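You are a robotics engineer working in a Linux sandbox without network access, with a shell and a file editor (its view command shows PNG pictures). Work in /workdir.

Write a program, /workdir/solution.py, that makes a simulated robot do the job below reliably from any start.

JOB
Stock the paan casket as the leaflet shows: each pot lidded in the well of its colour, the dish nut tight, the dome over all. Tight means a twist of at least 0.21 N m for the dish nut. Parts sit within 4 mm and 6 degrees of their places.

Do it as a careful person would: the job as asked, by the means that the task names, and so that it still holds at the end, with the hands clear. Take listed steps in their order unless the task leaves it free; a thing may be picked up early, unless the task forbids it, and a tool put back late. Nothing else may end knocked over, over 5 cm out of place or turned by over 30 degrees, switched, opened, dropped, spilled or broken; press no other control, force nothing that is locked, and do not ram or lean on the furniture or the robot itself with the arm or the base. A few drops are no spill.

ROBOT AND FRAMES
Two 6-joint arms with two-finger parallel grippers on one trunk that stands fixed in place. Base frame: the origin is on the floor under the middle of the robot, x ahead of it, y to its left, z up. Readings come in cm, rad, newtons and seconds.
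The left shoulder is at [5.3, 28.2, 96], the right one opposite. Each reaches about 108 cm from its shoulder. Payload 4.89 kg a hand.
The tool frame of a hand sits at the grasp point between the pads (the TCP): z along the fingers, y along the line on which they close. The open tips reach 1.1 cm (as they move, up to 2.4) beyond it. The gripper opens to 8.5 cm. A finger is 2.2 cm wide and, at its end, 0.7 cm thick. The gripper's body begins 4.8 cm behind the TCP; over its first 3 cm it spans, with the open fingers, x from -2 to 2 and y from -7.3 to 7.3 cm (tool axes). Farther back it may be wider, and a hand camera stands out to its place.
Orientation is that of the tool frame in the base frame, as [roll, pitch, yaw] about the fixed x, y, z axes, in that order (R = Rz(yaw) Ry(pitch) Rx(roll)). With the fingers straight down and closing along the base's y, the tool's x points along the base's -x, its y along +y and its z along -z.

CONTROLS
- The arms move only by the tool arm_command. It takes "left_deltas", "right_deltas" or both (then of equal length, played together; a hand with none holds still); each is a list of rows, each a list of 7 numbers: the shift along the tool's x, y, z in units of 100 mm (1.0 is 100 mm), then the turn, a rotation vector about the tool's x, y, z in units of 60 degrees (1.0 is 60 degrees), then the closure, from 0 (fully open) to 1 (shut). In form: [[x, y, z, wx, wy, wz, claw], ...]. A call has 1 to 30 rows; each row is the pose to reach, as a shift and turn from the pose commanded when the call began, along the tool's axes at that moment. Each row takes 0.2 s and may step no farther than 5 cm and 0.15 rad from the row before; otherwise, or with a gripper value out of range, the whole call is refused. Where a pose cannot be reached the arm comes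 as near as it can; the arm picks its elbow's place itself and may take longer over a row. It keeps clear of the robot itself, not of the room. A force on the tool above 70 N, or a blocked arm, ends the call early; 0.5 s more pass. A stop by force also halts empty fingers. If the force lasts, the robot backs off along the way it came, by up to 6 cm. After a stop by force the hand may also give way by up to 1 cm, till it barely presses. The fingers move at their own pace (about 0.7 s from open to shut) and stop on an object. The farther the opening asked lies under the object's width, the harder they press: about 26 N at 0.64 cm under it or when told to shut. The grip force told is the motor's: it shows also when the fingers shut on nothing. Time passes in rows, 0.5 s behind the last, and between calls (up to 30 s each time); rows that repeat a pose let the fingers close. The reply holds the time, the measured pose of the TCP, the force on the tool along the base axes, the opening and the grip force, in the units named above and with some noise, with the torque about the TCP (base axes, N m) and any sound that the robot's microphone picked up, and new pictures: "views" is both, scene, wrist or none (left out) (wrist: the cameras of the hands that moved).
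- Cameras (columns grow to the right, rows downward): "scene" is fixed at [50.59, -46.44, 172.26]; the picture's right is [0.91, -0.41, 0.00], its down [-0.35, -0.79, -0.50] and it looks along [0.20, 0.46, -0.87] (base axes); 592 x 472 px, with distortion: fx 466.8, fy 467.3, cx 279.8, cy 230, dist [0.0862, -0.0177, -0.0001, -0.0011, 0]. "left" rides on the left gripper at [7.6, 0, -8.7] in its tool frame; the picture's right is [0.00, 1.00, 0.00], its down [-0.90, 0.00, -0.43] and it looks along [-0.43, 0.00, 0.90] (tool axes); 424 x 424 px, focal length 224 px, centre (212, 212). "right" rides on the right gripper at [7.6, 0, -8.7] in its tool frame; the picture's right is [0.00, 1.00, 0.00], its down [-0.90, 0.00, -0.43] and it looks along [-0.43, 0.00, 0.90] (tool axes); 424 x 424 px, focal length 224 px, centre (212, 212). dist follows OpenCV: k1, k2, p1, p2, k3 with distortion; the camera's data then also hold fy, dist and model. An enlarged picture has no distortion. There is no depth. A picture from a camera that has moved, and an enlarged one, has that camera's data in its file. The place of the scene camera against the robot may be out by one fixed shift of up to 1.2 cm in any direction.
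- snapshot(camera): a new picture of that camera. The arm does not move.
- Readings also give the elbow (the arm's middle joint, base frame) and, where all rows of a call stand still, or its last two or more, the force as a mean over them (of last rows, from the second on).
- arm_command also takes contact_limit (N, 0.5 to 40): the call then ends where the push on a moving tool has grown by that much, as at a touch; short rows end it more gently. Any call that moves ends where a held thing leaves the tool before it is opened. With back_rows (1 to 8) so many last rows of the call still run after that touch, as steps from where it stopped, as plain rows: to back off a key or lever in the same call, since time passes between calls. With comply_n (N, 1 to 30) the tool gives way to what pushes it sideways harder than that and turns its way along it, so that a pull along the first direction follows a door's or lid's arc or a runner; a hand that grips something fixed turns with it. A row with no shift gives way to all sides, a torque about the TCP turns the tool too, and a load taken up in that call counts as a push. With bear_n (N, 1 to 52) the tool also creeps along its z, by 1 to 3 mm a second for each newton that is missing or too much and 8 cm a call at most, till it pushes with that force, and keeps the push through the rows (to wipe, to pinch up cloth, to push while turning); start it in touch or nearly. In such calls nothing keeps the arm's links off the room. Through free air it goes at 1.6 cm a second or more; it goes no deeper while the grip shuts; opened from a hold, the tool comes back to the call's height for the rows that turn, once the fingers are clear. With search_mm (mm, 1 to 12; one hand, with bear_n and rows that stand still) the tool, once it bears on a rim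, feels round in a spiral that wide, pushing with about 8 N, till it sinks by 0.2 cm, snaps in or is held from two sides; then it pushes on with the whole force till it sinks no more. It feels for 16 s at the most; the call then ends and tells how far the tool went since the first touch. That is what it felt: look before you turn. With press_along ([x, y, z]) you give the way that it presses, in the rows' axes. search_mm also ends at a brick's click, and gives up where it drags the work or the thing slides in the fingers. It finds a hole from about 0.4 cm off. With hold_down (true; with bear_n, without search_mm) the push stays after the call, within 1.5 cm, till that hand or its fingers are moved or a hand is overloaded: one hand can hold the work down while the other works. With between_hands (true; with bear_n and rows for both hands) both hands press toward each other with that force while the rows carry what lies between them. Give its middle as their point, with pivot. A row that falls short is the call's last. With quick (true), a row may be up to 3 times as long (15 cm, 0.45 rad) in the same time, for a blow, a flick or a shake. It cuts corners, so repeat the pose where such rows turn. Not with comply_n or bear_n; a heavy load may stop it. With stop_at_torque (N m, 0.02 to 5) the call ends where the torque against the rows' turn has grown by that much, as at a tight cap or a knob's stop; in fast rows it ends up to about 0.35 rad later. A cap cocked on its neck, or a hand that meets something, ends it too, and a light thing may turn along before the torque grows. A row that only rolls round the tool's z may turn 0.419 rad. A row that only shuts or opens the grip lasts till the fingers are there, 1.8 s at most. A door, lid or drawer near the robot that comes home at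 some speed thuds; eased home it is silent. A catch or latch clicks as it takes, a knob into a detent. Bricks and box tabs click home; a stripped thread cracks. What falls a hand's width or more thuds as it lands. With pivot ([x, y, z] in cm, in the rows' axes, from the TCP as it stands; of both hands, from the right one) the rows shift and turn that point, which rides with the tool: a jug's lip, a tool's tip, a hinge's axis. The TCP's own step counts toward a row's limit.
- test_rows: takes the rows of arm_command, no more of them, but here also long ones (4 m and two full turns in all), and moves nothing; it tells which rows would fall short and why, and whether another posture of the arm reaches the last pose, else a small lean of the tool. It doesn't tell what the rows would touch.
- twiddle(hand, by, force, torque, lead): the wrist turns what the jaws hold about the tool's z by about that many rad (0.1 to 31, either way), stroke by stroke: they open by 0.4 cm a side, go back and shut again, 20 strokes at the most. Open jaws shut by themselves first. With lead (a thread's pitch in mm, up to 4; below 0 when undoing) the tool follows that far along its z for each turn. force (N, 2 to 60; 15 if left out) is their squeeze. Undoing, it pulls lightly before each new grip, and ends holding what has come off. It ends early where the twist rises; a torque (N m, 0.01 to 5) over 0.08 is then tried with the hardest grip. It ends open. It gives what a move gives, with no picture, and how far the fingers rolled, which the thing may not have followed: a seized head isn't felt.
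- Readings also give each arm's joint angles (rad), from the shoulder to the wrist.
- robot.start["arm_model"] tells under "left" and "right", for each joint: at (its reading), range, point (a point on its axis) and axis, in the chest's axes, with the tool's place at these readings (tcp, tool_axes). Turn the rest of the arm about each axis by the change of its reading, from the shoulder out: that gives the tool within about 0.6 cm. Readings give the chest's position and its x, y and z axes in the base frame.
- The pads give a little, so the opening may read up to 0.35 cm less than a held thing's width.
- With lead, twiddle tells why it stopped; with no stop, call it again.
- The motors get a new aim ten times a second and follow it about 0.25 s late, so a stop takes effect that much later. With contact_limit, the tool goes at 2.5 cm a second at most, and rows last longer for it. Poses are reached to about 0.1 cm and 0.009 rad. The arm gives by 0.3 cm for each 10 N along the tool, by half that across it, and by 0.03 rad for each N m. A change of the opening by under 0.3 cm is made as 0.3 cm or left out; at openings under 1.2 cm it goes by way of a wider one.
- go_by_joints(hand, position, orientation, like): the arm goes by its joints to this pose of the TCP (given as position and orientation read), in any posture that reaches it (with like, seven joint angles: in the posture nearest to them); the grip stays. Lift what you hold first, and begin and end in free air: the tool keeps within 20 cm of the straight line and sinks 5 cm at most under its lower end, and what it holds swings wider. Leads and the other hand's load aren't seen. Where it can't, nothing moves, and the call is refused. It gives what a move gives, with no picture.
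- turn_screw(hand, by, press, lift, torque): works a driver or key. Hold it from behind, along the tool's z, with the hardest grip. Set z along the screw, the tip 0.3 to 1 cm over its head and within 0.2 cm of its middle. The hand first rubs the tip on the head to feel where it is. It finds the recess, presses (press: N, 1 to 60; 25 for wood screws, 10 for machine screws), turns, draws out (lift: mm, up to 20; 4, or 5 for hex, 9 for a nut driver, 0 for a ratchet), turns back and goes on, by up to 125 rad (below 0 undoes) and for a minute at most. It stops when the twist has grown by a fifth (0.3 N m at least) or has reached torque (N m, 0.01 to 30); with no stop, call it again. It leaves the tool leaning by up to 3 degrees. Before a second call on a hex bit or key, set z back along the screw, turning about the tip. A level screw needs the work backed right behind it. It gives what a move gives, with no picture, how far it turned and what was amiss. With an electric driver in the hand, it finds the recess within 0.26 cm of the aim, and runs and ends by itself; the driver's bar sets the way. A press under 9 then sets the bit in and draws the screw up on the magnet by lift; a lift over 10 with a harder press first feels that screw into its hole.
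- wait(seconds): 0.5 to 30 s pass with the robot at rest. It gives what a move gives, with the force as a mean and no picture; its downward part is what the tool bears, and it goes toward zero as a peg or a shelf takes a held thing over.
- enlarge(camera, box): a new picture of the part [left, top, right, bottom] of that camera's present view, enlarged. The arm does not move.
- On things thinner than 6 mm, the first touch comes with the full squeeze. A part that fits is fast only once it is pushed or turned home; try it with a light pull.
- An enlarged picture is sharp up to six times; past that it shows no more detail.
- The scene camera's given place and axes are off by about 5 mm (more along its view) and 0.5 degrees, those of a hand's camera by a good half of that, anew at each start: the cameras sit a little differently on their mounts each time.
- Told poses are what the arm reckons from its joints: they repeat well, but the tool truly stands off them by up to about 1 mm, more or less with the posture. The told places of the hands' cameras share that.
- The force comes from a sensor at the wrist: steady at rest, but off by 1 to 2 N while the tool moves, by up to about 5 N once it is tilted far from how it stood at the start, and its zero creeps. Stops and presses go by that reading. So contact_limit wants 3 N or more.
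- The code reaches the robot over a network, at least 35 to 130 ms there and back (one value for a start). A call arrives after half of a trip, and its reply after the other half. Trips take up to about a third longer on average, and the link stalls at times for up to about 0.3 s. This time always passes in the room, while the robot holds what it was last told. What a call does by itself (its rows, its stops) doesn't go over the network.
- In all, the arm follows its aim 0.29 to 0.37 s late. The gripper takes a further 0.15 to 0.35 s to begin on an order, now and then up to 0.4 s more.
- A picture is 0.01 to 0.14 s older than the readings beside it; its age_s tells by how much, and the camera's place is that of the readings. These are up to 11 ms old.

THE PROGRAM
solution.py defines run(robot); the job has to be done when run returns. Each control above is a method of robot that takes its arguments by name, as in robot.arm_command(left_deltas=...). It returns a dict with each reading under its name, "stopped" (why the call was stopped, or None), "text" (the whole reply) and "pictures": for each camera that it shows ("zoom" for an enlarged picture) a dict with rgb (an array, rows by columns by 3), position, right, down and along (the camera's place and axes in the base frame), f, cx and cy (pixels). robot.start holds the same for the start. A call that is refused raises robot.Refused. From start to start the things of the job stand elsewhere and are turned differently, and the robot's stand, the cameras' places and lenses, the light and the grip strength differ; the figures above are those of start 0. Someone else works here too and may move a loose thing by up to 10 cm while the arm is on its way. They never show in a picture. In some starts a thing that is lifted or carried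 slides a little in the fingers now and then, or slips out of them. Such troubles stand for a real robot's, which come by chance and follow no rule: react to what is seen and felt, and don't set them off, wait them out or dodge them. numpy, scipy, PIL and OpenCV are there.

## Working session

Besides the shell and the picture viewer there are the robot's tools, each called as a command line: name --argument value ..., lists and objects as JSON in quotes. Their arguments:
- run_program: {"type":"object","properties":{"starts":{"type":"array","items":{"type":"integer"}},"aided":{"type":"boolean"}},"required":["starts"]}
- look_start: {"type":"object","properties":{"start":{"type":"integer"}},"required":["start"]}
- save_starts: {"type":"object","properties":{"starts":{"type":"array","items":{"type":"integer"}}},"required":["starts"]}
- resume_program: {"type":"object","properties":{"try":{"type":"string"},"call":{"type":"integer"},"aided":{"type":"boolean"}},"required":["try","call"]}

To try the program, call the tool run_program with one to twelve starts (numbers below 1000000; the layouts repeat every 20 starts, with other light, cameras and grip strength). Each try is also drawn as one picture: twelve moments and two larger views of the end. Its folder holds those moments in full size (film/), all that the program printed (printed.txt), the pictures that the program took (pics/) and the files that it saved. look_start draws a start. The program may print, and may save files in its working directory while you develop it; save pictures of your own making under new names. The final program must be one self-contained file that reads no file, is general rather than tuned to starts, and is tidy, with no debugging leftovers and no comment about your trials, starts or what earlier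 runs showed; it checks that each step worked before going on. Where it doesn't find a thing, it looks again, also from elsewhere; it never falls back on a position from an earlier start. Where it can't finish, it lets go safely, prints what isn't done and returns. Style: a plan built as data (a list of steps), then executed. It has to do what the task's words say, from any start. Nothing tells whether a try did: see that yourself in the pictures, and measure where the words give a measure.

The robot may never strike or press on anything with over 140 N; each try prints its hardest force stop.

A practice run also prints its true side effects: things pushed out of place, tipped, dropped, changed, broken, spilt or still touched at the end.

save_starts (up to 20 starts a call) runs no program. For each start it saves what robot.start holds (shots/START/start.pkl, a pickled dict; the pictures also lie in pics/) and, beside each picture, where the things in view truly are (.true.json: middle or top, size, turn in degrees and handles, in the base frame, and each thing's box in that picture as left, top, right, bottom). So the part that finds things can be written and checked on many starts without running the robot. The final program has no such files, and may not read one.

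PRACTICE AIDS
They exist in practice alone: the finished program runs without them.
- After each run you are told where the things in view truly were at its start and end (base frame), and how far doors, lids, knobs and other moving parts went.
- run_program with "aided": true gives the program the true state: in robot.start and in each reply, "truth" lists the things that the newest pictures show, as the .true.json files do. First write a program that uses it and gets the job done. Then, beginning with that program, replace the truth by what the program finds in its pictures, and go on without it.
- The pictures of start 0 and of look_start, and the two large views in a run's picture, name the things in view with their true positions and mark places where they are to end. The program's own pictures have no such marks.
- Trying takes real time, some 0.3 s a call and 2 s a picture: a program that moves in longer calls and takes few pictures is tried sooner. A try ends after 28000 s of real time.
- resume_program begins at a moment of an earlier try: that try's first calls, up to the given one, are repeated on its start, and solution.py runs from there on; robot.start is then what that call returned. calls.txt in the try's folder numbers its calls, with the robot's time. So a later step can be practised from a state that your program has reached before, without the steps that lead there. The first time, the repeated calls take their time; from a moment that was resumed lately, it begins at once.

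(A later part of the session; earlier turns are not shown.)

```bash
cd /workdir/dev && wc -l p*.py dbg.py && cat p1_geometry.py
```

```text
  330 p1_geometry.py
  394 p2_vision.py
  253 p3_arm.py
  733 p4_job.py
  101 dbg.py
 1811 total
"""Stock the paan casket: pots into their wells, lids, leaf dish, nut, dome.

Every part is a turned shape, so one edge fitter finds them all in the hand cameras' pictures.
Lengths are in cm, angles in degrees unless a name says otherwise.
"""
import itertools
from copy import copy
from dataclasses import dataclass, field, replace
from functools import lru_cache

import cv2
import numpy as np
from numpy.lib.stride_tricks import sliding_window_view
from scipy.spatial.transform import Rotation

UP = np.array([0.0, 0.0, 1.0])
FINGERS_DOWN = np.diag([-1.0, 1.0, -1.0])


class Trouble(Exception):
    """A step didn't work as planned."""


# ---------------------------------------------------------------- geometry

def norm(v):
    return np.linalg.norm(v, axis=-1)


def unit(v):
    v = np.asarray(v, float)
    return v / np.maximum(norm(v), 1e-9)[..., None]


def flat(v):
    return v * [1, 1, 0]


def wrap(degrees):
    return (degrees + 180) % 360 - 180


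def bearing(v):
    return np.degrees(np.arctan2(v[1], v[0]))


def heading(degrees):
    a = np.radians(degrees)
    return np.stack([np.cos(a), np.sin(a), 0 * a], -1)


def angle(a, b):
    return np.degrees(np.arccos(np.clip(unit(a) @ unit(b), -1, 1)))


def spin(vector):
    return Rotation.from_rotvec(vector).as_matrix()


def turn(axis, degrees):
    return spin(unit(axis) * np.radians(degrees))


def swing(a, b):
    """The shortest rotation that takes direction a to direction b."""
    axis = np.cross(a, b)
    return turn(axis if norm(axis) > 1e-6 else np.cross(a, [0.6, 0.8, 0.0]), angle(a, b))


def directions(limit, step):
    """Unit vectors about `step` apart that lean up to `limit` from the vertical."""
    found = []
    for lean in np.arange(0, limit + 1, step):
        count = max(1, round(360 * np.sin(np.radians(lean)) / step))
        found += [turn(heading(a), lean) @ UP for a in np.arange(count) * 360 / count]
    return found


class Shape:
    """A solid of revolution. Its outline is a list of (radius, height, marks).

    Marks: 'e' the corner shows as a ring-shaped edge; and for the face up to the next corner:
    's' its silhouette shows, 'm' it is bare metal, 'c' it carries the part's colour.
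    The first grip is the one that seats the part; the others serve to right it when it has fallen.
    """

    def __init__(self, name, count, outline, *grips):
        self.name, self.count, self.grips = name, count, grips
        self.marks = [corner[2] for corner in outline]
        self.start = np.array([corner[:2] for corner in outline], float)
        self.radius, self.height = self.start.max(axis=0)
        self.start[:, 1] -= self.height / 2
        self.run = np.roll(self.start, -1, axis=0) - self.start
        self.size = np.hypot(*self.start.T).max()
        self.cloud = self.surface(0.3 + self.size / 20)

    def marked(self, mark):
        return [i for i, marks in enumerate(self.marks) if mark in marks]

    @staticmethod
    def ring(radius, height, spacing):
        count = max(8, int(2 * np.pi * radius / spacing))
        out = heading((np.arange(count) + 0.5) * 360 / count)
        return radius * out + height * UP, np.cross(UP, out)

    def edges(self, eye, spacing):
        """Points on the rings and silhouettes as seen from `eye`, and the edges' directions."""
        found = [self.ring(*self.start[i], spacing) for i in self.marked("e")]
        for i in self.marked("s"):
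            (r, z), (dr, dz) = self.start[i], self.run[i]
            cosine = (r * dz + dr * (eye[2] - z)) / (dz * np.hypot(eye[0], eye[1]) + 1e-9)
            if abs(cosine) < 1:
                count = max(1, int(np.hypot(dr, dz) / spacing))
                t = ((np.arange(count) + 0.5) / count)[:, None]
                for side in (-1, 1):
                    out = heading(bearing(eye) + side * np.degrees(np.arccos(cosine)))
                    line = dr * out + dz * UP
                    found.append((r * out + z * UP + t * line, np.tile(unit(line), (count, 1))))
        return [np.concatenate(part) for part in zip(*found)]

    def surface(self, spacing, mark=""):
        """Points spread over the faces that bear this mark (all faces if none is given)."""
        rings = [np.zeros((0, 3))]
        for i in self.marked(mark):
            count = int(np.ceil(norm(self.run[i]) / spacing))
            steps = (np.arange(count) + (0.5 if mark else 0.0)) / count
            rings += [self.ring(*(self.start[i] + t * self.run[i]), spacing)[0] for t in steps]
        return np.concatenate(rings)

    def hides(self, points, eye):
        """Tells for each point whether the solid lies between it and the eye."""
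        ray = unit(eye - points)
        (r, z), (dr, dz) = self.start.T, self.run.T
        dz = np.where(np.abs(dz) < 1e-3, 1e-3, dz)
        share, rate = (points[:, 2:] - z) / dz, ray[:, 2:] / dz
        a = (ray[:, :2] ** 2).sum(1)[:, None] - (dr * rate) ** 2
        b = (points[:, :2] * ray[:, :2]).sum(1)[:, None] - (r + dr * share) * dr * rate
        c = (points[:, :2] ** 2).sum(1)[:, None] - (r + dr * share) ** 2
        hit = False
        with np.errstate(invalid="ignore", divide="ignore"):
            root = np.sqrt(b * b - a * c)
            for t in ((root - b) / a, (-root - b) / a):
                hit = hit | (t > 0.06) & (t < norm(eye - points)[:, None]) & (np.abs(share + t * rate - 0.5) <= 0.5)
        return hit.any(axis=1)

    def depth(self, axis):
        """How far the solid reaches below its middle when its axis points this way."""
        return (self.start[:, 0] * np.hypot(axis[0], axis[1]) - self.start[:, 1] * axis[2]).max()


SLIGHT = (0, 10, -10, 20, -20, 30, -30)
STEEP = SLIGHT + (45, -45, 60, -60)
ANY_WAY = tuple(range(-180, 180, 15))


@dataclass(frozen=True)
class Grip:
    """A round stretch of a part for the pads: its width and its ends.

    The tips may not pass the height `limit`, the hand `leans` so from the part's axis,
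    and the fingers come down wider by `slack`.
    """
    width: float
    low: float
    high: float
    limit: float = None
    leans: tuple = ANY_WAY
    slack: float = 0.9


POT = Shape("pot", 5, [
    (0, 0, ""), (1.8, 0, ""), (1.99, 0.2, "esc"), (1.99, 2.92, ""), (2.02, 2.92, "em"), (2.03, 3.4, "em"),
    (1.76, 3.4, "e"), (1.76, 2.4, ""), (0, 2.4, "")],
    Grip(4.05, 1.7, 3.4, 1.4, STEEP, 1.4), Grip(4.0, 1.2, 2.4))
LID = Shape("lid", 5, [
    (0, 0, "m"), (1.5, 0, "esm"), (1.68, 0.6, "m"), (2.07, 0.6, "em"), (2.08, 0.8, "em"), (0.45, 1.2, "m"),
    (0.67, 1.45, "sm"), (0.67, 2.3, "em"), (0, 2.5, "")],
    Grip(1.34, 1.45, 2.3, 1.27, STEEP, 1.4), Grip(4.16, 0.6, 0.8), Grip(3.3, 0.0, 0.6, 0.57, (180, 170, -170)))
NUT = Shape("nut", 1, [
    (0.42, 0, "em"), (0.8, 0, "esm"), (0.8, 0.42, "m"), (1.3, 0.48, ""), (1.38, 0.56, "esm"), (1.38, 1.3, ""),
    (1.31, 1.4, "em"), (0.42, 1.4, "e")],
    Grip(2.8, 0.5, 1.3, -0.6, STEEP, 1.4), Grip(2.8, 0.5, 1.3))
DISH = Shape("dish", 1, [
    (0.43, 0, ""), (5.0, 0, ""), (5.8, 1.04, "em"), (4.9, 0.28, "em"), (1.08, 0.28, "es"), (1.08, 1.6, "e"),
    (0.43, 1.6, "e")],
    Grip(2.16, 0.55, 1.6, 0.45, SLIGHT, 1.4))
DOME = Shape("dome", 1, [
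    (0, 0, ""), (7.76, 0, "es"), (7.83, 6.72, "esm"), (7.52, 7.7, "sm"), (6.4, 9.0, "sm"), (4.8, 10.1, "sm"),
    (2.8, 10.7, "m"), (1.29, 10.95, "e"), (0.6, 11.4, ""), (0.6, 11.8, ""), (1.08, 12.2, "es"), (1.08, 13.55, "e"),
    (0, 14.1, "")],
    Grip(2.16, 12.0, 13.55, 11.4, SLIGHT, 1.4))
TRAY = Shape("tray", 1, [
    (0, 0, ""), (8.1, 0, ""), (8.68, 1.8, "em"), (8.25, 1.8, "em"), (7.9, 0.5, "e"), (1.07, 0.5, "e"),
    (0.58, 1.3, "s"), (0.58, 5.55, ""), (1.09, 6.12, "e"), (1.1, 6.42, "e"), (0.38, 6.42, "s"), (0.38, 9.1, ""),
    (0.3, 9.3, "e"), (0, 9.3, "")],
    Grip(2.18, 5.3, 6.4, 4.5, SLIGHT, 1.4))
WELL = Shape("well", 5, [
    (0, 0, ""), (2.38, 0, "ec"), (2.41, 0.7, "ec"), (2.22, 0.7, "c"), (2.13, 0.53, "ec"), (2.12, 0.02, ""),
    (0, 0.02, "")])
SMALL = (POT, LID, NUT)
PARTS = (DOME, DISH, *SMALL)


@dataclass(frozen=True)
class Seat:
    """A part's place: its foot's height over the tray's foot, there and where it meets its guide."""
    shape: Shape
    height: float
    entry: float
    well: int = None


WELLS = [Seat(WELL, 0.5, 0.5, k) for k in range(5)]
POT_SEATS = [Seat(POT, 0.5, 1.2, k) for k in range(5)]
LID_SEATS = [Seat(LID, 3.33, 3.9, k) for k in range(5)]
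DISH_SEAT = Seat(DISH, 6.38, 9.3)
NUT_STARTED = Seat(NUT, 8.75, 9.3)
NUT_HOME = Seat(NUT, 7.98, 9.3)
DOME_SEAT = Seat(DOME, 0.42, 1.8)
SEATS = [*POT_SEATS, *LID_SEATS, DISH_SEAT, NUT_STARTED, DOME_SEAT]

WELL_CIRCLE = 4.89      # from the post to the middle of a well
THREAD_PITCH = 1.25     # mm
BOARD = 0.8             # thickness of the boards that the parts lie on or lean against


@dataclass(eq=False)
class Thing:
    """A shape at a pose (its middle and its axes); `score` tells how well a picture bore it out.

    A pot has its `colour`. The tray has the colours of its wells, and the seats that are filled as `cargo`.
    """
    shape: Shape
    middle: np.ndarray
    axes: np.ndarray = field(default_factory=lambda: np.eye(3))
    score: float = 0.0
    colour: np.ndarray = None
    cargo: tuple = ()

    @property
    def axis(self):
        return self.axes[:, 2]

    @property
    def tilt(self):
        return angle(self.axis, UP)

    @property
    def bottom(self):
        return self.middle[2] - self.shape.depth(self.axis)

    @property
    def top(self):
        return self.middle[2] + self.shape.depth(-self.axis)

    def at(self, height):
        """The point on the axis at this height above the foot."""
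        return self.middle + (height - self.shape.height / 2) * self.axis

    def inward(self, points):
        return (points - self.middle) @ self.axes

    def outward(self, points):
        return points @ self.axes.T + self.middle

    def seated(self, seat):
        """The part of this seat as it would sit on this tray."""
        aside = 0 if seat.well is None else WELL_CIRCLE * self.axes @ heading(72.0 * seat.well)
        return Thing(seat.shape, self.at(seat.height + seat.shape.height / 2) + aside)

    def solids(self):
        return [self, *map(self.seated, [*WELLS, *self.cargo] if self.shape is TRAY else [])]


@dataclass(frozen=True, eq=False)
class Pose:
    """A place of the TCP with the tool's axes."""
    tcp: np.ndarray
    axes: np.ndarray

    def shifted(self, by):
        return Pose(self.tcp + by, self.axes)

    def back(self, length):
        return self.shifted(-length * self.axes[:, 2])

    def take(self, thing):
        """The thing in the tool's frame."""
        return replace(thing, middle=(thing.middle - self.tcp) @ self.axes, axes=self.axes.T @ thing.axes)

    def carry(self, thing):
        """A thing given in the tool's frame, in the base frame."""
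        return replace(thing, middle=self.tcp + self.axes @ thing.middle, axes=self.axes @ thing.axes)

    def turn_from(self, other):
        return np.degrees(np.arccos(np.clip((np.sum(self.axes * other.axes) - 1) / 2, -1, 1)))


def attitude(yaw, lean=0.0):
    """Tool axes with the fingers down, the camera looking along `yaw`, and the tips leaning that way."""
    return turn(UP, yaw) @ turn([0, -1, 0], lean) @ FINGERS_DOWN


def tip_reach(opening):
    """How far the finger tips reach beyond the TCP; the linkage swings them forward as they close."""
    return np.sqrt(5.75 ** 2 - (opening / 2 - 0.55) ** 2) - 3.3


@lru_cache
def hand_boxes(opening):
    """Boxes (low and high corners, tool axes) round the finger tips, the linkage, the body and the camera."""
    half, tip = opening / 2, tip_reach(opening)
    finger = np.array([[[-1.1, half, tip - 1.4], [1.1, half + 0.85, tip]],
                       [[-1.1, half, tip - 3.0], [1.1, half + 1.3, tip - 1.4]],
                       [[-1.4, half, tip - 3.8], [1.4, half + 2.0, tip - 3.0]],
                       [[-2.0, half, tip - 5.8], [2.0, half + 2.8, tip - 3.8]],
                       [[-0.8, half, tip - 5.2], [0.8, min(half + 3.9, 7.5), tip - 3.5]],
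                       [[-2.0, 0.6 * half, -6.0], [2.0, min(half + 5.0, 7.5), tip - 5.2]]])
    fingers = np.stack([finger, np.sort(finger * [1, -1, 1], axis=1)], axis=1).reshape(-1, 2, 3)
    body = [[[-2.0, -7.3, -9.5], [2.0, 7.3, -5.2]], [[-4.2, -4.5, -24.0], [4.2, 4.5, -7.8]],
            [[2.0, -2.6, -13.5], [10.3, 2.6, -7.3]]]
    return np.concatenate([fingers, body])


def hand_hides(points, eye, opening):
    """Tells for points in tool axes whether the hand lies between them and its camera."""
    boxes = hand_boxes(opening)[:-1]
    t = (boxes[None] - points[:, None, None]) / (eye - points + 1e-9)[:, None, None]
    enter, leave = t.min(axis=2).max(axis=2), t.max(axis=2).min(axis=2)
    return ((enter < leave) & (leave > 0) & (enter < 1)).any(axis=1)
```

```bash
cd /workdir/dev && cat p2_vision.py
```

```text
# ---------------------------------------------------------------- vision

PICTURE = 424           # pixels to a side
SURE = 0.47             # a fit with this score is believed


class Sight:
    """What a hand camera can see from one pose of its hand."""

    def __init__(self, eye, axes, focal, centre, hand, opening, blockers):
        self.eye, self.axes, self.focal, self.centre = eye, axes, focal, centre
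        self.hand, self.opening, self.blockers = hand, opening, blockers

    def behind(self, blockers):
        """The same, with these solids in the way."""
        other = copy(self)
        other.blockers = blockers
        return other

    def project(self, points):
        local = (points - self.eye) @ self.axes
        return self.focal * local[..., :2] / np.maximum(local[..., 2:], 0.1) + self.centre

    def on_level(self, pixels, height):
        rays = np.concatenate([(pixels - self.centre) / self.focal, np.ones_like(pixels[..., :1])], -1) @ self.axes.T
        return self.eye + rays * (height - self.eye[2]) / np.minimum(rays[..., 2:], -0.05)

    def scale(self, point):
        """Pixels to the cm at this point."""
        return self.focal / max((point - self.eye) @ self.axes[:, 2], 1.0)

    def inside(self, points):
        pixels = self.project(points)
        return ((pixels > 2) & (pixels < PICTURE - 3)).all(axis=-1)

    def shows(self, points, solids=()):
        """Tells which points lie in the picture, hidden neither by the hand nor by solids."""
        tcp, axes = self.hand.tcp, self.hand.axes
        seen = self.inside(points) & ~hand_hides((points - tcp) @ axes, (self.eye - tcp) @ axes, self.opening)
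        rays = unit(points - self.eye)
        for solid in (*solids, *self.blockers):
            near = seen & (norm(np.cross(rays, solid.middle - self.eye)) < solid.shape.size)
            if near.any():
                seen[near] = ~solid.shape.hides(solid.inward(points[near]), solid.inward(self.eye))
        return seen

    def share(self, thing):
        """How much of the thing's widest ring would show but for the thing itself."""
        ring = Shape.ring(*thing.shape.start[thing.shape.start[:, 0].argmax()], thing.shape.radius / 5)[0]
        return self.shows(thing.outward(ring)).mean()


class View(Sight):
    """A sight with its white-balanced picture."""

    def __init__(self, rgb, *sight):
        super().__init__(*sight)
        self.rgb = np.float32(rgb)
        self.image = cv2.GaussianBlur(np.log(self.rgb + 25), (0, 0), 0.7)
        self.unexplained = np.ones((PICTURE, PICTURE), np.float32)

    def ignoring(self, thing):
        """The same view, in which a search passes over the edges of a known thing."""
        other = self.behind(())
        other.unexplained = self.unexplained.copy()
        for column, row in np.round(other.edges(thing, 1 / self.scale(thing.middle))[1]).astype(int):
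            other.unexplained[row - 1:row + 2, column - 1:column + 2] = 0
        return other

    def spacing(self, thing):
        return max(thing.shape.size / 30, 3 / self.scale(thing.middle))

    def sample(self, image, pixels):
        grid = pixels.reshape(len(pixels), -1, 2).astype(np.float32)
        values = cv2.remap(image, grid, None, cv2.INTER_LINEAR, borderMode=cv2.BORDER_REPLICATE)
        return values.reshape(pixels.shape[:-1] + image.shape[2:])

    def edges(self, thing, spacing):
        """The visible edge points of a thing, their pixels and the edges' normals in the picture."""
        solids, points, lines = thing.solids(), [], []
        for solid in solids:
            local, along = solid.shape.edges(solid.inward(self.eye), spacing)
            points.append(solid.outward(local))
            lines.append(along @ solid.axes.T)
        points, lines = np.concatenate(points), np.concatenate(lines)
        seen = self.shows(points, solids)
        points, lines = points[seen], lines[seen]
        pixels = self.project(points)
        along = self.project(points + 0.01 * lines) - pixels
        long = norm(along) > 0.004 * self.scale(thing.middle)
        return points[long], pixels[long], unit(along[long])[:, ::-1] * [1, -1]

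    def colours(self, thing, mark, solids=None):
        """The colours of the visible faces that bear this mark."""
        points = thing.outward(thing.shape.surface(thing.shape.size / 12, mark))
        points = points[self.shows(points, solids or [thing])]
        return self.sample(self.rgb, self.project(points)).astype(float) if len(points) else np.zeros((0, 3))

    def colour(self, thing, solids=None):
        """A pot's or a well's colour as a point of the hue plane, or nothing where too little shows."""
        colours = self.colours(thing, "c", solids)
        if len(colours) < 12:
            return None
        shares = colours / (colours.sum(axis=1, keepdims=True) + 15)
        chroma = np.median(shares @ [[1, 0], [-0.5, 0.866], [-0.5, -0.866]], axis=0)
        return chroma * norm(chroma) / (norm(chroma) ** 2 + 0.06 ** 2)

    def edge_peaks(self, pixels, normals, reach):
        """Along each normal: the offsets of the picture's edges within `reach` pixels, and their clarity."""
        offsets = np.arange(-np.ceil(reach) - 2, np.ceil(reach) + 3)
        across = pixels[:, None] + offsets[:, None] * normals[:, None]
        along = normals[:, None, ::-1] * [1, -1]
        strips = [self.sample(self.image, across + k * along) for k in (-1.5, 0, 1.5)]
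        mean = sum(strips) / 3
        slope = norm(mean[:, 2:] - mean[:, :-2]) / 2
        skew = norm(strips[2] - strips[0])[:, 2:-2] / 3
        before, peak, after = slope[:, :-2], slope[:, 1:-1], slope[:, 2:]
        crest = (peak >= before) & (peak > after)
        shift = np.where(crest, (after - before) / (2 * (2 * peak - before - after) + 1e-9), 0)
        clarity = crest * peak ** 2 / (peak ** 2 + (3 * skew) ** 2 + 0.025 ** 2)
        return offsets[2:-2] + shift, clarity, peak

    def edge_field(self, point, half, step):
        """Edge directions in a small picture that looks straight at a point, `step` cm to the pixel."""
        axes = swing(self.axes[:, 2], point - self.eye) @ self.axes
        grid = np.arange(-half, half + 1) * step
        points = point + grid[None, :, None] * axes[:, 0] + grid[:, None, None] * axes[:, 1]
        smooth = cv2.GaussianBlur(self.image, (0, 0), max(0.3, 0.5 * step * self.scale(point)))
        patch, heed = [self.sample(image, self.project(points)) for image in (smooth, self.unexplained)]
        gy, gx = np.gradient(patch, axis=(0, 1))
        xx, yy, xy = [cv2.GaussianBlur((a * b).sum(-1), (0, 0), 0.8) for a, b in ((gx, gx), (gy, gy), (gx, gy))]
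        return axes, np.stack([xx - yy, 2 * xy], -1) * (heed / (xx + yy + 0.06 ** 2))[..., None]


def search(view, guesses, spread, keep=4):
    """Slides each guessed pose across the picture by up to `spread`; gives those that match best."""
    point, shape = guesses[0].middle, guesses[0].shape
    step = max(shape.size / 28, 0.9 / view.scale(point))
    slide = int(np.ceil(spread / step))
    half = slide + int(1.35 * shape.size / step) + 4
    axes, directions_seen = view.edge_field(point, half, step)
    windows = sliding_window_view(directions_seen, (2 * slide + 1,) * 2, axis=(0, 1))
    distance, found = norm(point - view.eye), []
    for guess in guesses:
        points, pixels, normals = view.edges(guess, 2.5 * step)
        if len(points) < 12:
            continue
        ends = view.on_level(pixels + normals[:, ::-1] * [1, -1], points[:, 2:])
        local = (np.stack([points, ends]) - view.eye) @ axes
        first, second = local[..., :2] / local[..., 2:] * distance / step
        dx, dy = unit(second - first).T
        column, row = np.clip(np.round(first).astype(int) + half - slide, 0, len(windows) - 1).T
        match = np.einsum("nk,nkij->ij", np.stack([dy * dy - dx * dx, -2 * dx * dy], 1), windows[row, column])
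        down, right = np.array(np.unravel_index(match.argmax(), match.shape)) - slide
        shift = step * (right * axes[:, 0] + down * axes[:, 1])
        ray = guess.middle + shift - view.eye
        middle = view.eye + ray * (guess.middle[2] - view.eye[2]) / ray[2]
        found.append(replace(guess, middle=middle, score=match.max() / (len(points) + 15)))
    best = []
    for thing in sorted(found, key=lambda t: -t.score):
        if len(best) < keep and not any(alike(thing, other) for other in best):
            best.append(thing)
    return best


def alike(a, b):
    return a.shape is b.shape is not TRAY and norm(a.middle - b.middle) < 0.5 and angle(a.axis, b.axis) < 15


def edge_equations(view, thing, width):
    """Matches the thing's edges to the picture's; gives points, gradients (px/cm), offsets (px), weights."""
    points, pixels, normals = view.edges(thing, view.spacing(thing))
    if len(points) < 8:
        return np.zeros((0, 3)), np.zeros((0, 3)), np.zeros(0), np.zeros(0)
    offsets, clarity, strength = view.edge_peaks(pixels, normals, 2.5 * width)
    weights = clarity * np.exp(-0.5 * (offsets / width) ** 2)
    pick = np.arange(len(points)), (weights * np.sqrt(strength)).argmax(axis=1)
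    local = (points - view.eye) @ view.axes
    slant = -(normals * local[:, :2]).sum(1, keepdims=True) / local[:, 2:]
    gradient = (view.focal / local[:, 2:] * np.hstack([normals, slant])) @ view.axes.T
    return points, gradient, offsets[pick], weights[pick]


def widths(view, thing, rough):
    """Ever narrower bands (px) in which edges are matched."""
    scale = view.scale(thing.middle)
    return np.geomspace(max(1.5, rough * scale), 1.0, 7)


def refine(view, thing, rough, firmness):
    """Fits the pose to the picture's edges. The guessed height counts with this firmness (1/cm)."""
    height = thing.middle[2]
    for width in widths(view, thing, rough):
        points, gradient, offsets, weights = edge_equations(view, thing, width)
        rows = np.hstack([gradient, np.cross(points - thing.middle, gradient)])
        weights = weights / (4 * width ** 2)
        damping = np.diag([0.3, 0.3, 0.3 + firmness ** 2, *[1e9 if thing.shape is TRAY else 3.0] * 2, 3.0])
        pull = np.array([0, 0, firmness ** 2 * (height - thing.middle[2]), 0, 0, 0])
        step = np.linalg.solve(rows.T * weights @ rows + damping, rows.T @ (weights * offsets) + pull)
        thing = replace(thing, middle=thing.middle + step[:3], axes=spin(step[3:]) @ thing.axes)
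    weights = support(view, thing)
    return replace(thing, score=weights.sum() / (len(weights) + 15))


def support(view, thing):
    """How clearly the picture shows each of the thing's visible edge points."""
    return edge_equations(view, thing, max(1.0, 0.025 * view.scale(thing.middle)))[3]


def best_fit(view, guesses, spread, keep=4, firmness=2.0):
    """The pose that the picture supports best, starting from guesses that are within `spread`."""
    rough = guesses[0].shape.size / 28
    fits = [refine(view, thing, rough, firmness) for thing in search(view, guesses, spread, keep)]
    if not fits:
        return replace(guesses[0], score=0.0)
    best = max(fits, key=lambda t: t.score)
    if best.score > 0.25:
        for stretch in (-0.025, 0.025) if best.score > 0.55 else (-0.055, -0.025, 0.025, 0.055):
            deeper = replace(best, middle=best.middle + stretch * (best.middle - view.eye))
            if abs(deeper.middle[2] - best.middle[2]) * firmness < 2:
                fits.append(refine(view, deeper, rough / 2, firmness))
    return max(fits, key=lambda t: t.score)


def nearby(thing):
    """The thing's pose and some that are turned a little from it."""
    if thing.shape is TRAY:
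        return [replace(thing, axes=turn(UP, yaw) @ thing.axes) for yaw in (0, -6, 6)]
    step = 12 if thing.shape in SMALL else 4
    return [replace(thing, axes=thing.axes @ swing(UP, axis)) for axis in directions(step, step)]


def track(view, thing, spread, firmness):
    """The pose of a known thing that may have moved by up to `spread`."""
    fits = best_fit(view, nearby(thing), spread, 2, firmness), refine(view, thing, thing.shape.size / 28, firmness)
    return max(fits, key=lambda t: t.score)


def resting(view, shape, point, table, any_way=False, cargo=()):
    """Poses in which a part may rest on the table or a board, along the line of sight to a point."""
    if shape is TRAY:
        poses = [(turn(UP, yaw), 0.0) for yaw in range(0, 360 if 0 < len(cargo) < 10 else 72, 6)]
    else:
        usual, most, step = {DISH: (10, 70, 10), DOME: (5, 40, 5), NUT: (180, 180, 15)}.get(shape, (30, 180, 15))
        limit = most if any_way else usual
        poses = [(swing(UP, axis), BOARD / 4) for axis in directions(limit, step)] + [(np.eye(3), BOARD)]
    pixel = view.project(point)
    return [Thing(shape, view.on_level(pixel, table + lift + shape.depth(axes[:, 2])), axes, cargo=cargo)
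            for axes, lift in poses]


def white_point(rgb):
    """The camera's colour cast, taking the room to be grey on the whole."""
    colours = rgb[:250].reshape(-1, 3).astype(float)
    colours = colours[(colours.min(axis=1) > 30) & (colours.max(axis=1) < 245)]
    return np.median(colours / colours.mean(axis=1, keepdims=True), axis=0)


def metallic(colours, shape):
    """Tells which white-balanced colours look like this part's metal: copper or brass."""
    hue, saturation, _ = cv2.cvtColor(np.float32(colours / 255).reshape(1, -1, 3), cv2.COLOR_RGB2HSV)[0].T
    low, high, least = (12, 62, 0.3) if shape is DISH else (31, 66, 0.22)
    return ((hue > low) & (hue < high) & (saturation > least)).reshape(colours.shape[:-1])


def metal_share(view, thing):
    colours = view.colours(thing, "m")
    return (metallic(colours, thing.shape) | (colours.min(axis=1) > 200)).mean() if len(colours) else 0.0


def metal_spots(view, shape, table, count, taken=(), back=np.inf):
    """Places, nearer than `back`, where metal of about this part's size shows beside the things `taken`."""
    height, cell = table + min(shape.height / 2 + BOARD, 7.0), 0.2
    middle = view.on_level(np.full(2, PICTURE / 2), height)
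    steps = np.arange(-50, 50, cell)
    points = middle + np.stack(np.meshgrid(steps, steps, [0.0], indexing="ij"), -1)[:, :, 0]
    pixels = view.project(points)
    metal = metallic(view.sample(view.rgb, pixels), shape) & view.inside(points) & (points[..., 0] < back)
    metal[metal] = view.shows(view.on_level(pixels[metal], table), taken)
    across = 2 * int(shape.radius / cell) + 3
    disc = cv2.getStructuringElement(cv2.MORPH_ELLIPSE, (across, across)).astype(np.float32)
    density = cv2.GaussianBlur(cv2.filter2D(metal.astype(np.float32), -1, disc / disc.sum()), (0, 0), across / 8)
    spots = []
    while len(spots) < count and density.max() > 0.04:
        spots.append(points[np.unravel_index(density.argmax(), density.shape)])
        density[norm(points - spots[-1]) < 1.4 * shape.radius] = 0
    return spots


def merit(view, thing):
    """Edge support, marked down where the thing doesn't show its metal or is mostly hidden."""
    return thing.score * min(1.0, 0.5 + metal_share(view, thing)) * min(1.0, 2 * view.share(thing))


def gain(view, thing, tray):
    """By what length of edges (cm) the picture is better explained with the thing than without it."""
    def surplus(sight, solid):
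        return (support(sight, solid) - 0.35).sum() * sight.spacing(solid)

    hidden = surplus(view.behind([thing]), tray) - surplus(view.behind(()), tray) if overlap(thing, tray, 4) else 0
    return surplus(view, thing) + hidden


def ranked(view, fits, tray):
    """The fits with their merits as scores, those first that add most to what is known."""
    if any(overlap(thing, tray, 4) for thing in fits):
        tray = refine(view.behind(()), tray, 0.1, 3.0)
    rated = []
    for thing in fits:
        score = merit(view, thing)
        worth = gain(view, thing, tray) * score / max(thing.score, 0.01)
        known = any(norm(thing.middle - solid.middle) < 1.5 for solid in tray.solids() if solid.shape is thing.shape)
        if not known and thing.bottom > tray.bottom - 0.8:
            rated.append((worth, replace(thing, score=score if worth > 2 * thing.shape.size else min(score, SURE - 0.05))))
    return [thing for _, thing in sorted(rated, key=lambda pair: -pair[0])]


def identify(view, guess, tray):
    """What the picture shows near the guess, be it another part or one that lies another way round."""
    fits = [track(view, guess, 2.0, 1.0)]
    if fits[0].score < 0.62 or fits[0].tilt > 40:
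        fits += [best_fit(view, resting(view, shape, guess.middle, guess.bottom - BOARD / 4, True), 2.0, 4, 1.0)
                 for shape in (SMALL if guess.shape in SMALL else [guess.shape])]
    if guess.shape in SMALL:
        best = max(fits, key=lambda t: t.score)
        fits.append(track(view, replace(best, axes=best.axes @ FINGERS_DOWN), 1.5, 1.0))
    return next(iter(ranked(view, fits, tray)), replace(guess, score=0.0))


def overlap(a, b, margin=-0.7):
    return norm(flat(a.middle - b.middle)) < a.shape.radius + b.shape.radius + margin


def find_large(view, shape, table, back=np.inf, cargo=()):
    """Looks through the whole picture for the tray, the dome or the dish; gives the likely finds."""
    fits = [best_fit(view, resting(view, shape, spot, table, cargo=cargo), 0.6 * shape.radius, 3)
            for spot in metal_spots(view, shape, table, 5, back=back)]
    fits = [replace(thing, score=merit(view, thing)) for thing in fits]
    return [thing for thing in sorted(fits, key=lambda t: -t.score)[:1] if thing.score > 0.33]


def find_small(view, table, taken, back):
    """Looks through the whole picture for pots, lids and the nut."""
    fits = []
    for spot in metal_spots(view, LID, table, 20, taken, back):
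        for shape in SMALL:
            thing = best_fit(view, resting(view, shape, spot, table), 1.8, 2)
            fits.append(replace(thing, score=merit(view, thing)))
    return apart([thing for thing in sorted(fits, key=lambda t: -t.score) if thing.score > 0.2], taken)


def apart(things, taken=()):
    """Those of the things that overlap neither an earlier one nor one that is taken."""
    found = []
    for thing in things:
        if not any(overlap(thing, other) for other in (*found, *taken)):
            found.append(thing)
    return found


def find_fallen(view, shape, middle, tray, others):
    """Combs the picture round a point for a part that may lie any way round, also on the tray."""
    bare, pitch, guesses = view.ignoring(tray), 3 + shape.radius / 1.5, []
    highest = max(solid.top for solid in tray.solids()[1:]) - tray.bottom
    offsets = np.linspace(-11, 11, int(22 / pitch) + 2)
    for ahead, aside, lift in itertools.product(offsets, offsets, np.arange(0, highest + 2, 3.5)):
        poses = resting(view, shape, middle + [ahead, aside, 0], tray.bottom + lift, True)
        if view.inside(poses[0].middle) and (not lift or overlap(poses[0], tray, 1)):
            guesses += search(bare, poses, 0.7 * pitch, 2)
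    guesses = [guess for guess in guesses if not any(overlap(guess, other) for other in others)]
    guesses = sorted(guesses, key=lambda t: -t.score)[:30]
    guesses += [tray.seated(seat) for seat in SEATS if seat.shape is shape and seat not in tray.cargo]
    fits = [best_fit(view, [guess], 0.7, 1, 0.7) for guess in guesses if view.inside(guess.middle)]
    return apart([thing for thing in ranked(view, fits, tray) if thing.score > 0.3], others)[:3]


def mount_error(sightings):
    """From fits of the tray in several views: the camera's shift and turn in its own axes, and the misfit."""
    first, rows, values = sightings[0][1], [], []
    for view, tray in sightings:
        points, gradient, offsets, weights = edge_equations(view, tray, 1.0)
        fifths = round(bearing(first.axes.T @ tray.axes[:, 0]) / 72)
        common = replace(first, axes=first.axes @ turn(UP, 72 * fifths)).outward(tray.inward(points))
        scale = np.sqrt(weights / weights.sum()) / view.scale(tray.middle)
        rows.append(scale[:, None] * np.hstack([
            -gradient @ view.axes, -np.cross(points - view.eye, gradient) @ view.axes,
            gradient, np.cross(points - tray.middle, gradient)[:, 2:]]))
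        values.append(scale * (offsets + (gradient * (points - common)).sum(axis=1)))
    rows, values = np.concatenate(rows), np.concatenate(values)
    prior = np.diag((0.002 / np.array([0.3] * 3 + [0.006] * 3 + [10.0] * 4)) ** 2)
    step = np.linalg.solve(rows.T @ rows + prior, rows.T @ values)
    return step[:3], step[3:6], first.middle + step[6:9], norm(rows @ step - values) / np.sqrt(len(sightings))
```

```bash
cd /workdir/dev && cat p3_arm.py
```

```text
# ---------------------------------------------------------------- arms

OPEN = 8.5              # the gripper's widest opening
JOINT_RADIUS = 6.5      # balls of this size cover the wrist and the forearm


class Arm:
    """One arm: its readings, its reach, its moves and its camera."""

    def __init__(self, robot, side):
        self.robot, self.side, self.sign = robot, side, 1 if side == "left" else -1
        model, picture = robot.start["arm_model"][side], robot.start["pictures"][side]
        points, axes = np.array(model["point"]), np.array(model["axis"])
        self.upper, self.fore = norm(np.cross(np.diff(points[[1, 3, 4]], axis=0), axes[1]))
        self.offset = abs((points[5] - points[0]) @ axes[1])
        self.knuckle = abs((points[6] - points[5]) @ axes[5])
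        self.hand = abs((model["tcp"] - points[5]) @ axes[6])
        self.base = robot.start["chest position"] + points[0]
        self.bias = np.zeros(3)     # of the position readings against the camera's told place, which is steadier
        self.read(robot.start)
        self.asked = OPEN
        self.load = None            # the part in the fingers, in the tool's frame
        self.grip = None
        eye, axes = self.told(picture)
        self.mount = (eye - self.pose.tcp) @ self.pose.axes, self.pose.axes.T @ axes
        self.mount_error = np.zeros(3), np.zeros(3)
        self.focal, self.white = picture["f"], white_point(picture["rgb"])

    def read(self, reply):
        def reading(name):
            return np.array(reply[f"{self.side}_{name}"], float)
        self.pose = Pose(reading("position") - self.bias, Rotation.from_euler("xyz", reading("orientation")).as_matrix())
        self.opening, self.torque = round(float(reading("opening")), 1), reading("wrist_torque")
        self.stopped = reply["stopped"]

    def call(self, control, **arguments):
        try:
            reply = getattr(self.robot, control)(**arguments)
        except self.robot.Refused as refusal:
            raise Trouble(f"the robot refused a call: {refusal}") from refusal
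        if f"{self.side}_position" in reply:
            self.read(reply)
        return reply

    @property
    def holds(self):
        return self.load is not None and abs(self.opening - self.grip.width) < 0.6

    def aim(self, point):
        """The heading of the arm's plane when the wrist is over this point."""
        out = flat(point - self.base)
        return bearing(out) + self.sign * np.degrees(np.arcsin(self.offset / max(norm(out), self.offset)))

    def posture(self, pose):
        """By how much the arm could stretch farther at this pose, and points along its wrist and forearm."""
        wrist = pose.back(self.hand).tcp
        across = heading(self.aim(wrist) + 90)
        ahead = unit(np.cross(pose.axes[:, 2], across))
        second = wrist - self.knuckle * ahead
        first = second + self.sign * self.offset * across
        span, along = norm(first - self.base), unit(first - self.base)
        spare = self.upper + self.fore - span
        if angle(-pose.axes[:, 0], ahead) > 160 or min(wrist[0], second[0]) < self.base[0] + 24:
            spare = -np.inf
        cosine = np.clip((span ** 2 + self.upper ** 2 - self.fore ** 2) / (2 * span * self.upper), -1, 1)
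        elbow = self.base + self.upper * (cosine * along + np.sqrt(1 - cosine ** 2) * np.cross(along, across))
        return spare, np.array([wrist, second, *np.linspace(second, first, 3)[1:], *np.linspace(first, elbow, 6)[1:4]])

    def spare(self, pose):
        return self.posture(pose)[0]

    def within_reach(self, pose, margin=1.0):
        """The pose, drawn toward the shoulder as far as it takes."""
        for _ in range(3):
            lack = margin - self.spare(pose)
            if 0 < lack < np.inf:
                pose = pose.shifted(lack * unit(flat(self.base - pose.tcp)))
        return pose

    def yaw_and_lean(self, pose):
        """The tool's yaw, counted through the arm's heading, and its lean as a rotation vector behind the yaw."""
        level = swing(pose.axes[:, 2], -UP) @ pose.axes
        ahead = self.aim(pose.back(self.hand).tcp)
        yaw = ahead + wrap(bearing(-level[:, 0]) - ahead)
        return yaw, Rotation.from_matrix(turn(UP, -yaw) @ pose.axes @ FINGERS_DOWN).as_rotvec()

    def line(self, start, goal, pace):
        """Poses for the rows of a straight move, `pace` cm apart, that begins and ends gently."""
        (yaw, lean), (last_yaw, last_lean) = self.yaw_and_lean(start), self.yaw_and_lean(goal)
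        turning = np.hypot(np.radians(last_yaw - yaw), norm(last_lean - lean)) / min(0.11, pace / 12)
        count = int(np.ceil(max(norm(goal.tcp - start.tcp) / pace, turning, 0.1))) + 2
        speeds = np.minimum(np.minimum(np.arange(count), np.arange(count)[::-1]) + 1, 3)
        return [Pose(start.tcp + t * (goal.tcp - start.tcp),
                     turn(UP, yaw + t * (last_yaw - yaw)) @ spin(lean + t * (last_lean - lean)) @ FINGERS_DOWN)
                for t in np.cumsum(speeds) / speeds.sum()]

    def follow(self, poses, **options):
        """Runs through the poses; tells why the arm stopped short, if it did."""
        for first in range(0, len(poses), 24):
            rows = [[*(pose.tcp - self.pose.tcp) @ self.pose.axes / 10,
                     *Rotation.from_matrix(self.pose.axes.T @ pose.axes).as_rotvec() / np.radians(60),
                     1 - self.asked / OPEN] for pose in poses[first:first + 24]]
            self.call("arm_command", **{f"{self.side}_deltas": np.array(rows).tolist()}, **options)
            if self.stopped:
                break
        return self.stopped

    def glide(self, goal, pace=2.0, **options):
        return self.follow([*self.line(self.pose, goal, pace), goal], **options)

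    def set_opening(self, opening):
        self.asked = min(opening, OPEN)
        self.follow([self.pose])

    @staticmethod
    def told(picture):
        left, _, right = np.linalg.svd(np.stack([picture["right"], picture["down"], picture["along"]], 1))
        return np.array(picture["position"], float), left @ right

    def camera(self, pose):
        """The camera's true place and axes at this pose of the hand."""
        axes = pose.axes @ self.mount[1]
        return pose.tcp + pose.axes @ self.mount[0] + axes @ self.mount_error[0], axes @ spin(self.mount_error[1])

    def facing(self, point, axes, distance, ahead):
        """The pose from which the camera sees a point at this distance, `ahead` degrees off the tool's z."""
        return Pose(point - axes @ (self.mount[0] + distance * turn([0, -1, 0], ahead) @ UP), axes)

    def sight(self, pose, blockers=()):
        return Sight(*self.camera(pose), self.focal, np.full(2, PICTURE / 2), pose, self.opening, blockers)

    def view(self, blockers=(), point=None, half=None):
        """Takes a picture: the whole, or enlarged to `half` cm round a point."""
        if point is None:
            picture = self.call("snapshot", camera=self.side)["pictures"][self.side]
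        else:
            sight = self.sight(self.pose)
            reach = np.clip(half * sight.scale(point) / np.cos(np.radians(
                min(40, angle(point - sight.eye, sight.axes[:, 2])))), 25, PICTURE / 2)
            middle = np.clip(sight.project(point), reach, PICTURE - reach)
            box = [int(v) for v in (*middle - reach, *middle + reach)]
            picture = self.call("enlarge", camera=self.side, box=box)["pictures"]["zoom"]
        eye, axes = self.told(picture)
        pose = Pose(eye - axes @ self.mount[1].T @ self.mount[0], axes @ self.mount[1].T)
        self.pose, self.bias = pose, self.bias + self.pose.tcp - pose.tcp
        return View(picture["rgb"] / self.white, *self.camera(self.pose), picture["f"],
                    np.array([picture["cx"], picture["cy"]]) - 0.5, self.pose, self.opening, blockers)


class Room:
    """What an arm has to keep clear of: things, a level `floor`, and whatever stands behind `back`."""

    def __init__(self, things, floor, back):
        self.solids = [solid for thing in things for solid in thing.solids()]
        self.clouds = [solid.outward(solid.shape.cloud) for solid in self.solids]
        self.floor, self.back = floor, back

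    def clearance(self, arm, pose, opening, load=None, enough=2.5):
        """The smallest gap round the arm, the hand and its load. The finger tips may go down to the floor."""
        boxes, joints = hand_boxes(opening), arm.posture(pose)[1]
        if load:
            cloud = load.outward(load.shape.cloud)
            boxes = np.concatenate([boxes, [[cloud.min(axis=0), cloud.max(axis=0)]]])
        middles, halves = boxes.mean(axis=1), (boxes[:, 1] - boxes[:, 0]) / 2
        places, spans = pose.tcp + middles @ pose.axes.T, halves @ np.abs(pose.axes.T)
        gap = min(enough, (places - spans)[2:, 2].min() - self.floor, self.back - (places + spans)[:, 0].max(),
                  joints[:, 2].min() - JOINT_RADIUS - self.floor, self.back - joints[:, 0].max() - JOINT_RADIUS)
        for solid, cloud in zip(self.solids, self.clouds):
            limit = gap + solid.shape.size
            near = norm(np.maximum(np.abs((solid.middle - pose.tcp) @ pose.axes - middles) - halves, 0)) < limit
            if near.any():
                local = ((cloud - pose.tcp) @ pose.axes)[:, None]
                gap = min(gap, norm(np.maximum(np.abs(local - middles[near]) - halves[near], 0)).min())
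            near = norm(joints - solid.middle) - JOINT_RADIUS < limit
            if near.any():
                gap = min(gap, norm(cloud[:, None] - joints[near]).min() - JOINT_RADIUS)
        return gap

    def route(self, arm, goal, level):
        """Waypoints to the goal, as low as is clear. Long ways keep the tips and the load above `level`."""
        def gap(pose):
            return self.clearance(arm, pose, max(arm.opening, round(arm.asked, 1)), arm.load)

        def raised(pose, height, margin):
            up = pose.shifted(max(0.0, height - pose.tcp[2]) * UP)
            return arm.within_reach(up, margin) if up.tcp[2] > pose.tcp[2] or margin > 1 else pose

        def hang(pose):
            return max(2.5, pose.tcp[2] - pose.carry(arm.load).bottom if arm.load else 0)

        start = arm.pose
        needed = min(2.0, gap(start), gap(goal)) - 0.15
        lowest = min(start.tcp[2], goal.tcp[2])
        if norm(flat(goal.tcp - start.tcp)) > 5:
            lowest = max(lowest, level + hang(start), level + hang(goal))
        for margin, lift in itertools.product((1.0, 6.0), (0, 3, 6, 10, 15, 21)):
            points = [start]
            for pose in (raised(start, lowest + lift, margin), raised(goal, lowest + lift, margin), goal):
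                if pose is goal or min(norm(pose.tcp - points[-1].tcp), norm(pose.tcp - goal.tcp)) > 0.3:
                    points.append(pose)
            poses = [pose for a, b in zip(points, points[1:]) for pose in arm.line(a, b, 2.5)]
            if all(arm.spare(pose) > -1 or arm.spare(pose) == -np.inf for pose in poses):
                if all(gap(pose) >= needed for pose in poses):
                    return points
        raise Trouble("there is no clear way for the arm")


def grasps(arm, part, grip, floor):
    """Poses that take the part across a grip, each with its lean to the part's axis and its bite."""
    middle, length = (grip.low + grip.high) / 2, grip.high - grip.low
    centre, tilted = part.at(middle), swing(UP, part.axis)
    first = bearing(part.axis) if 4 < part.tilt < 176 else arm.aim(centre)
    for lean, yaw in itertools.product(grip.leans, first + np.arange(0, 360, 15)):
        axes = tilted @ attitude(yaw, lean)
        if axes[2, 2] > -0.45:
            continue
        cosine, options = np.cos(np.radians(lean)), []
        for aside in (0.0, -0.4, 0.4):
            corners = np.outer([aside - 1.1, aside + 1.1], axes[:, 0])
            lowest = centre[2] + corners[:, 2].min() - (grip.width / 2 + 1.3) * abs(axes[2, 1])
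            depth = min(length / 2 * abs(cosine) + 0.8 - 0.5 * abs(cosine), (lowest - floor) / -axes[2, 2])
            if grip.limit is not None:
                depth = min(depth, *(middle - grip.limit + corners @ part.axis) / cosine)
            options.append((depth - 0.25 * abs(aside), depth, aside))
        _, depth, aside = max(options)
        bite = length / 2 * abs(cosine) + depth
        if bite > 0.35:
            yield Pose(centre + axes @ [aside, 0, depth - tip_reach(grip.width)], axes), lean, bite


def placings(load, target, first):
    """Poses that set a load (in the tool's frame) down as the target stands, from the yaw `first` on."""
    upright = swing(FINGERS_DOWN @ load.axis, UP) @ FINGERS_DOWN
    for yaw in first + np.arange(0, 360, 15):
        axes = turn(UP, yaw) @ upright
        yield Pose(target.middle - axes @ load.middle, axes)


def cheapest(options, surcharge):
    """Of (cost, option) pairs, the one that is cheapest with its surcharge, which is dear to work out."""
    best = np.inf, None
    for cost, option in sorted(options, key=lambda pair: pair[0]):
        if cost >= best[0]:
            break
        best = min(best, (cost + surcharge(option), option), key=lambda pair: pair[0])
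    return best


def tightness(gap, wanted):
    """The cost of working with this gap round the hand."""
    return np.inf if gap < 0.12 else 3 * max(0.0, 1 - gap / wanted) ** 2
```

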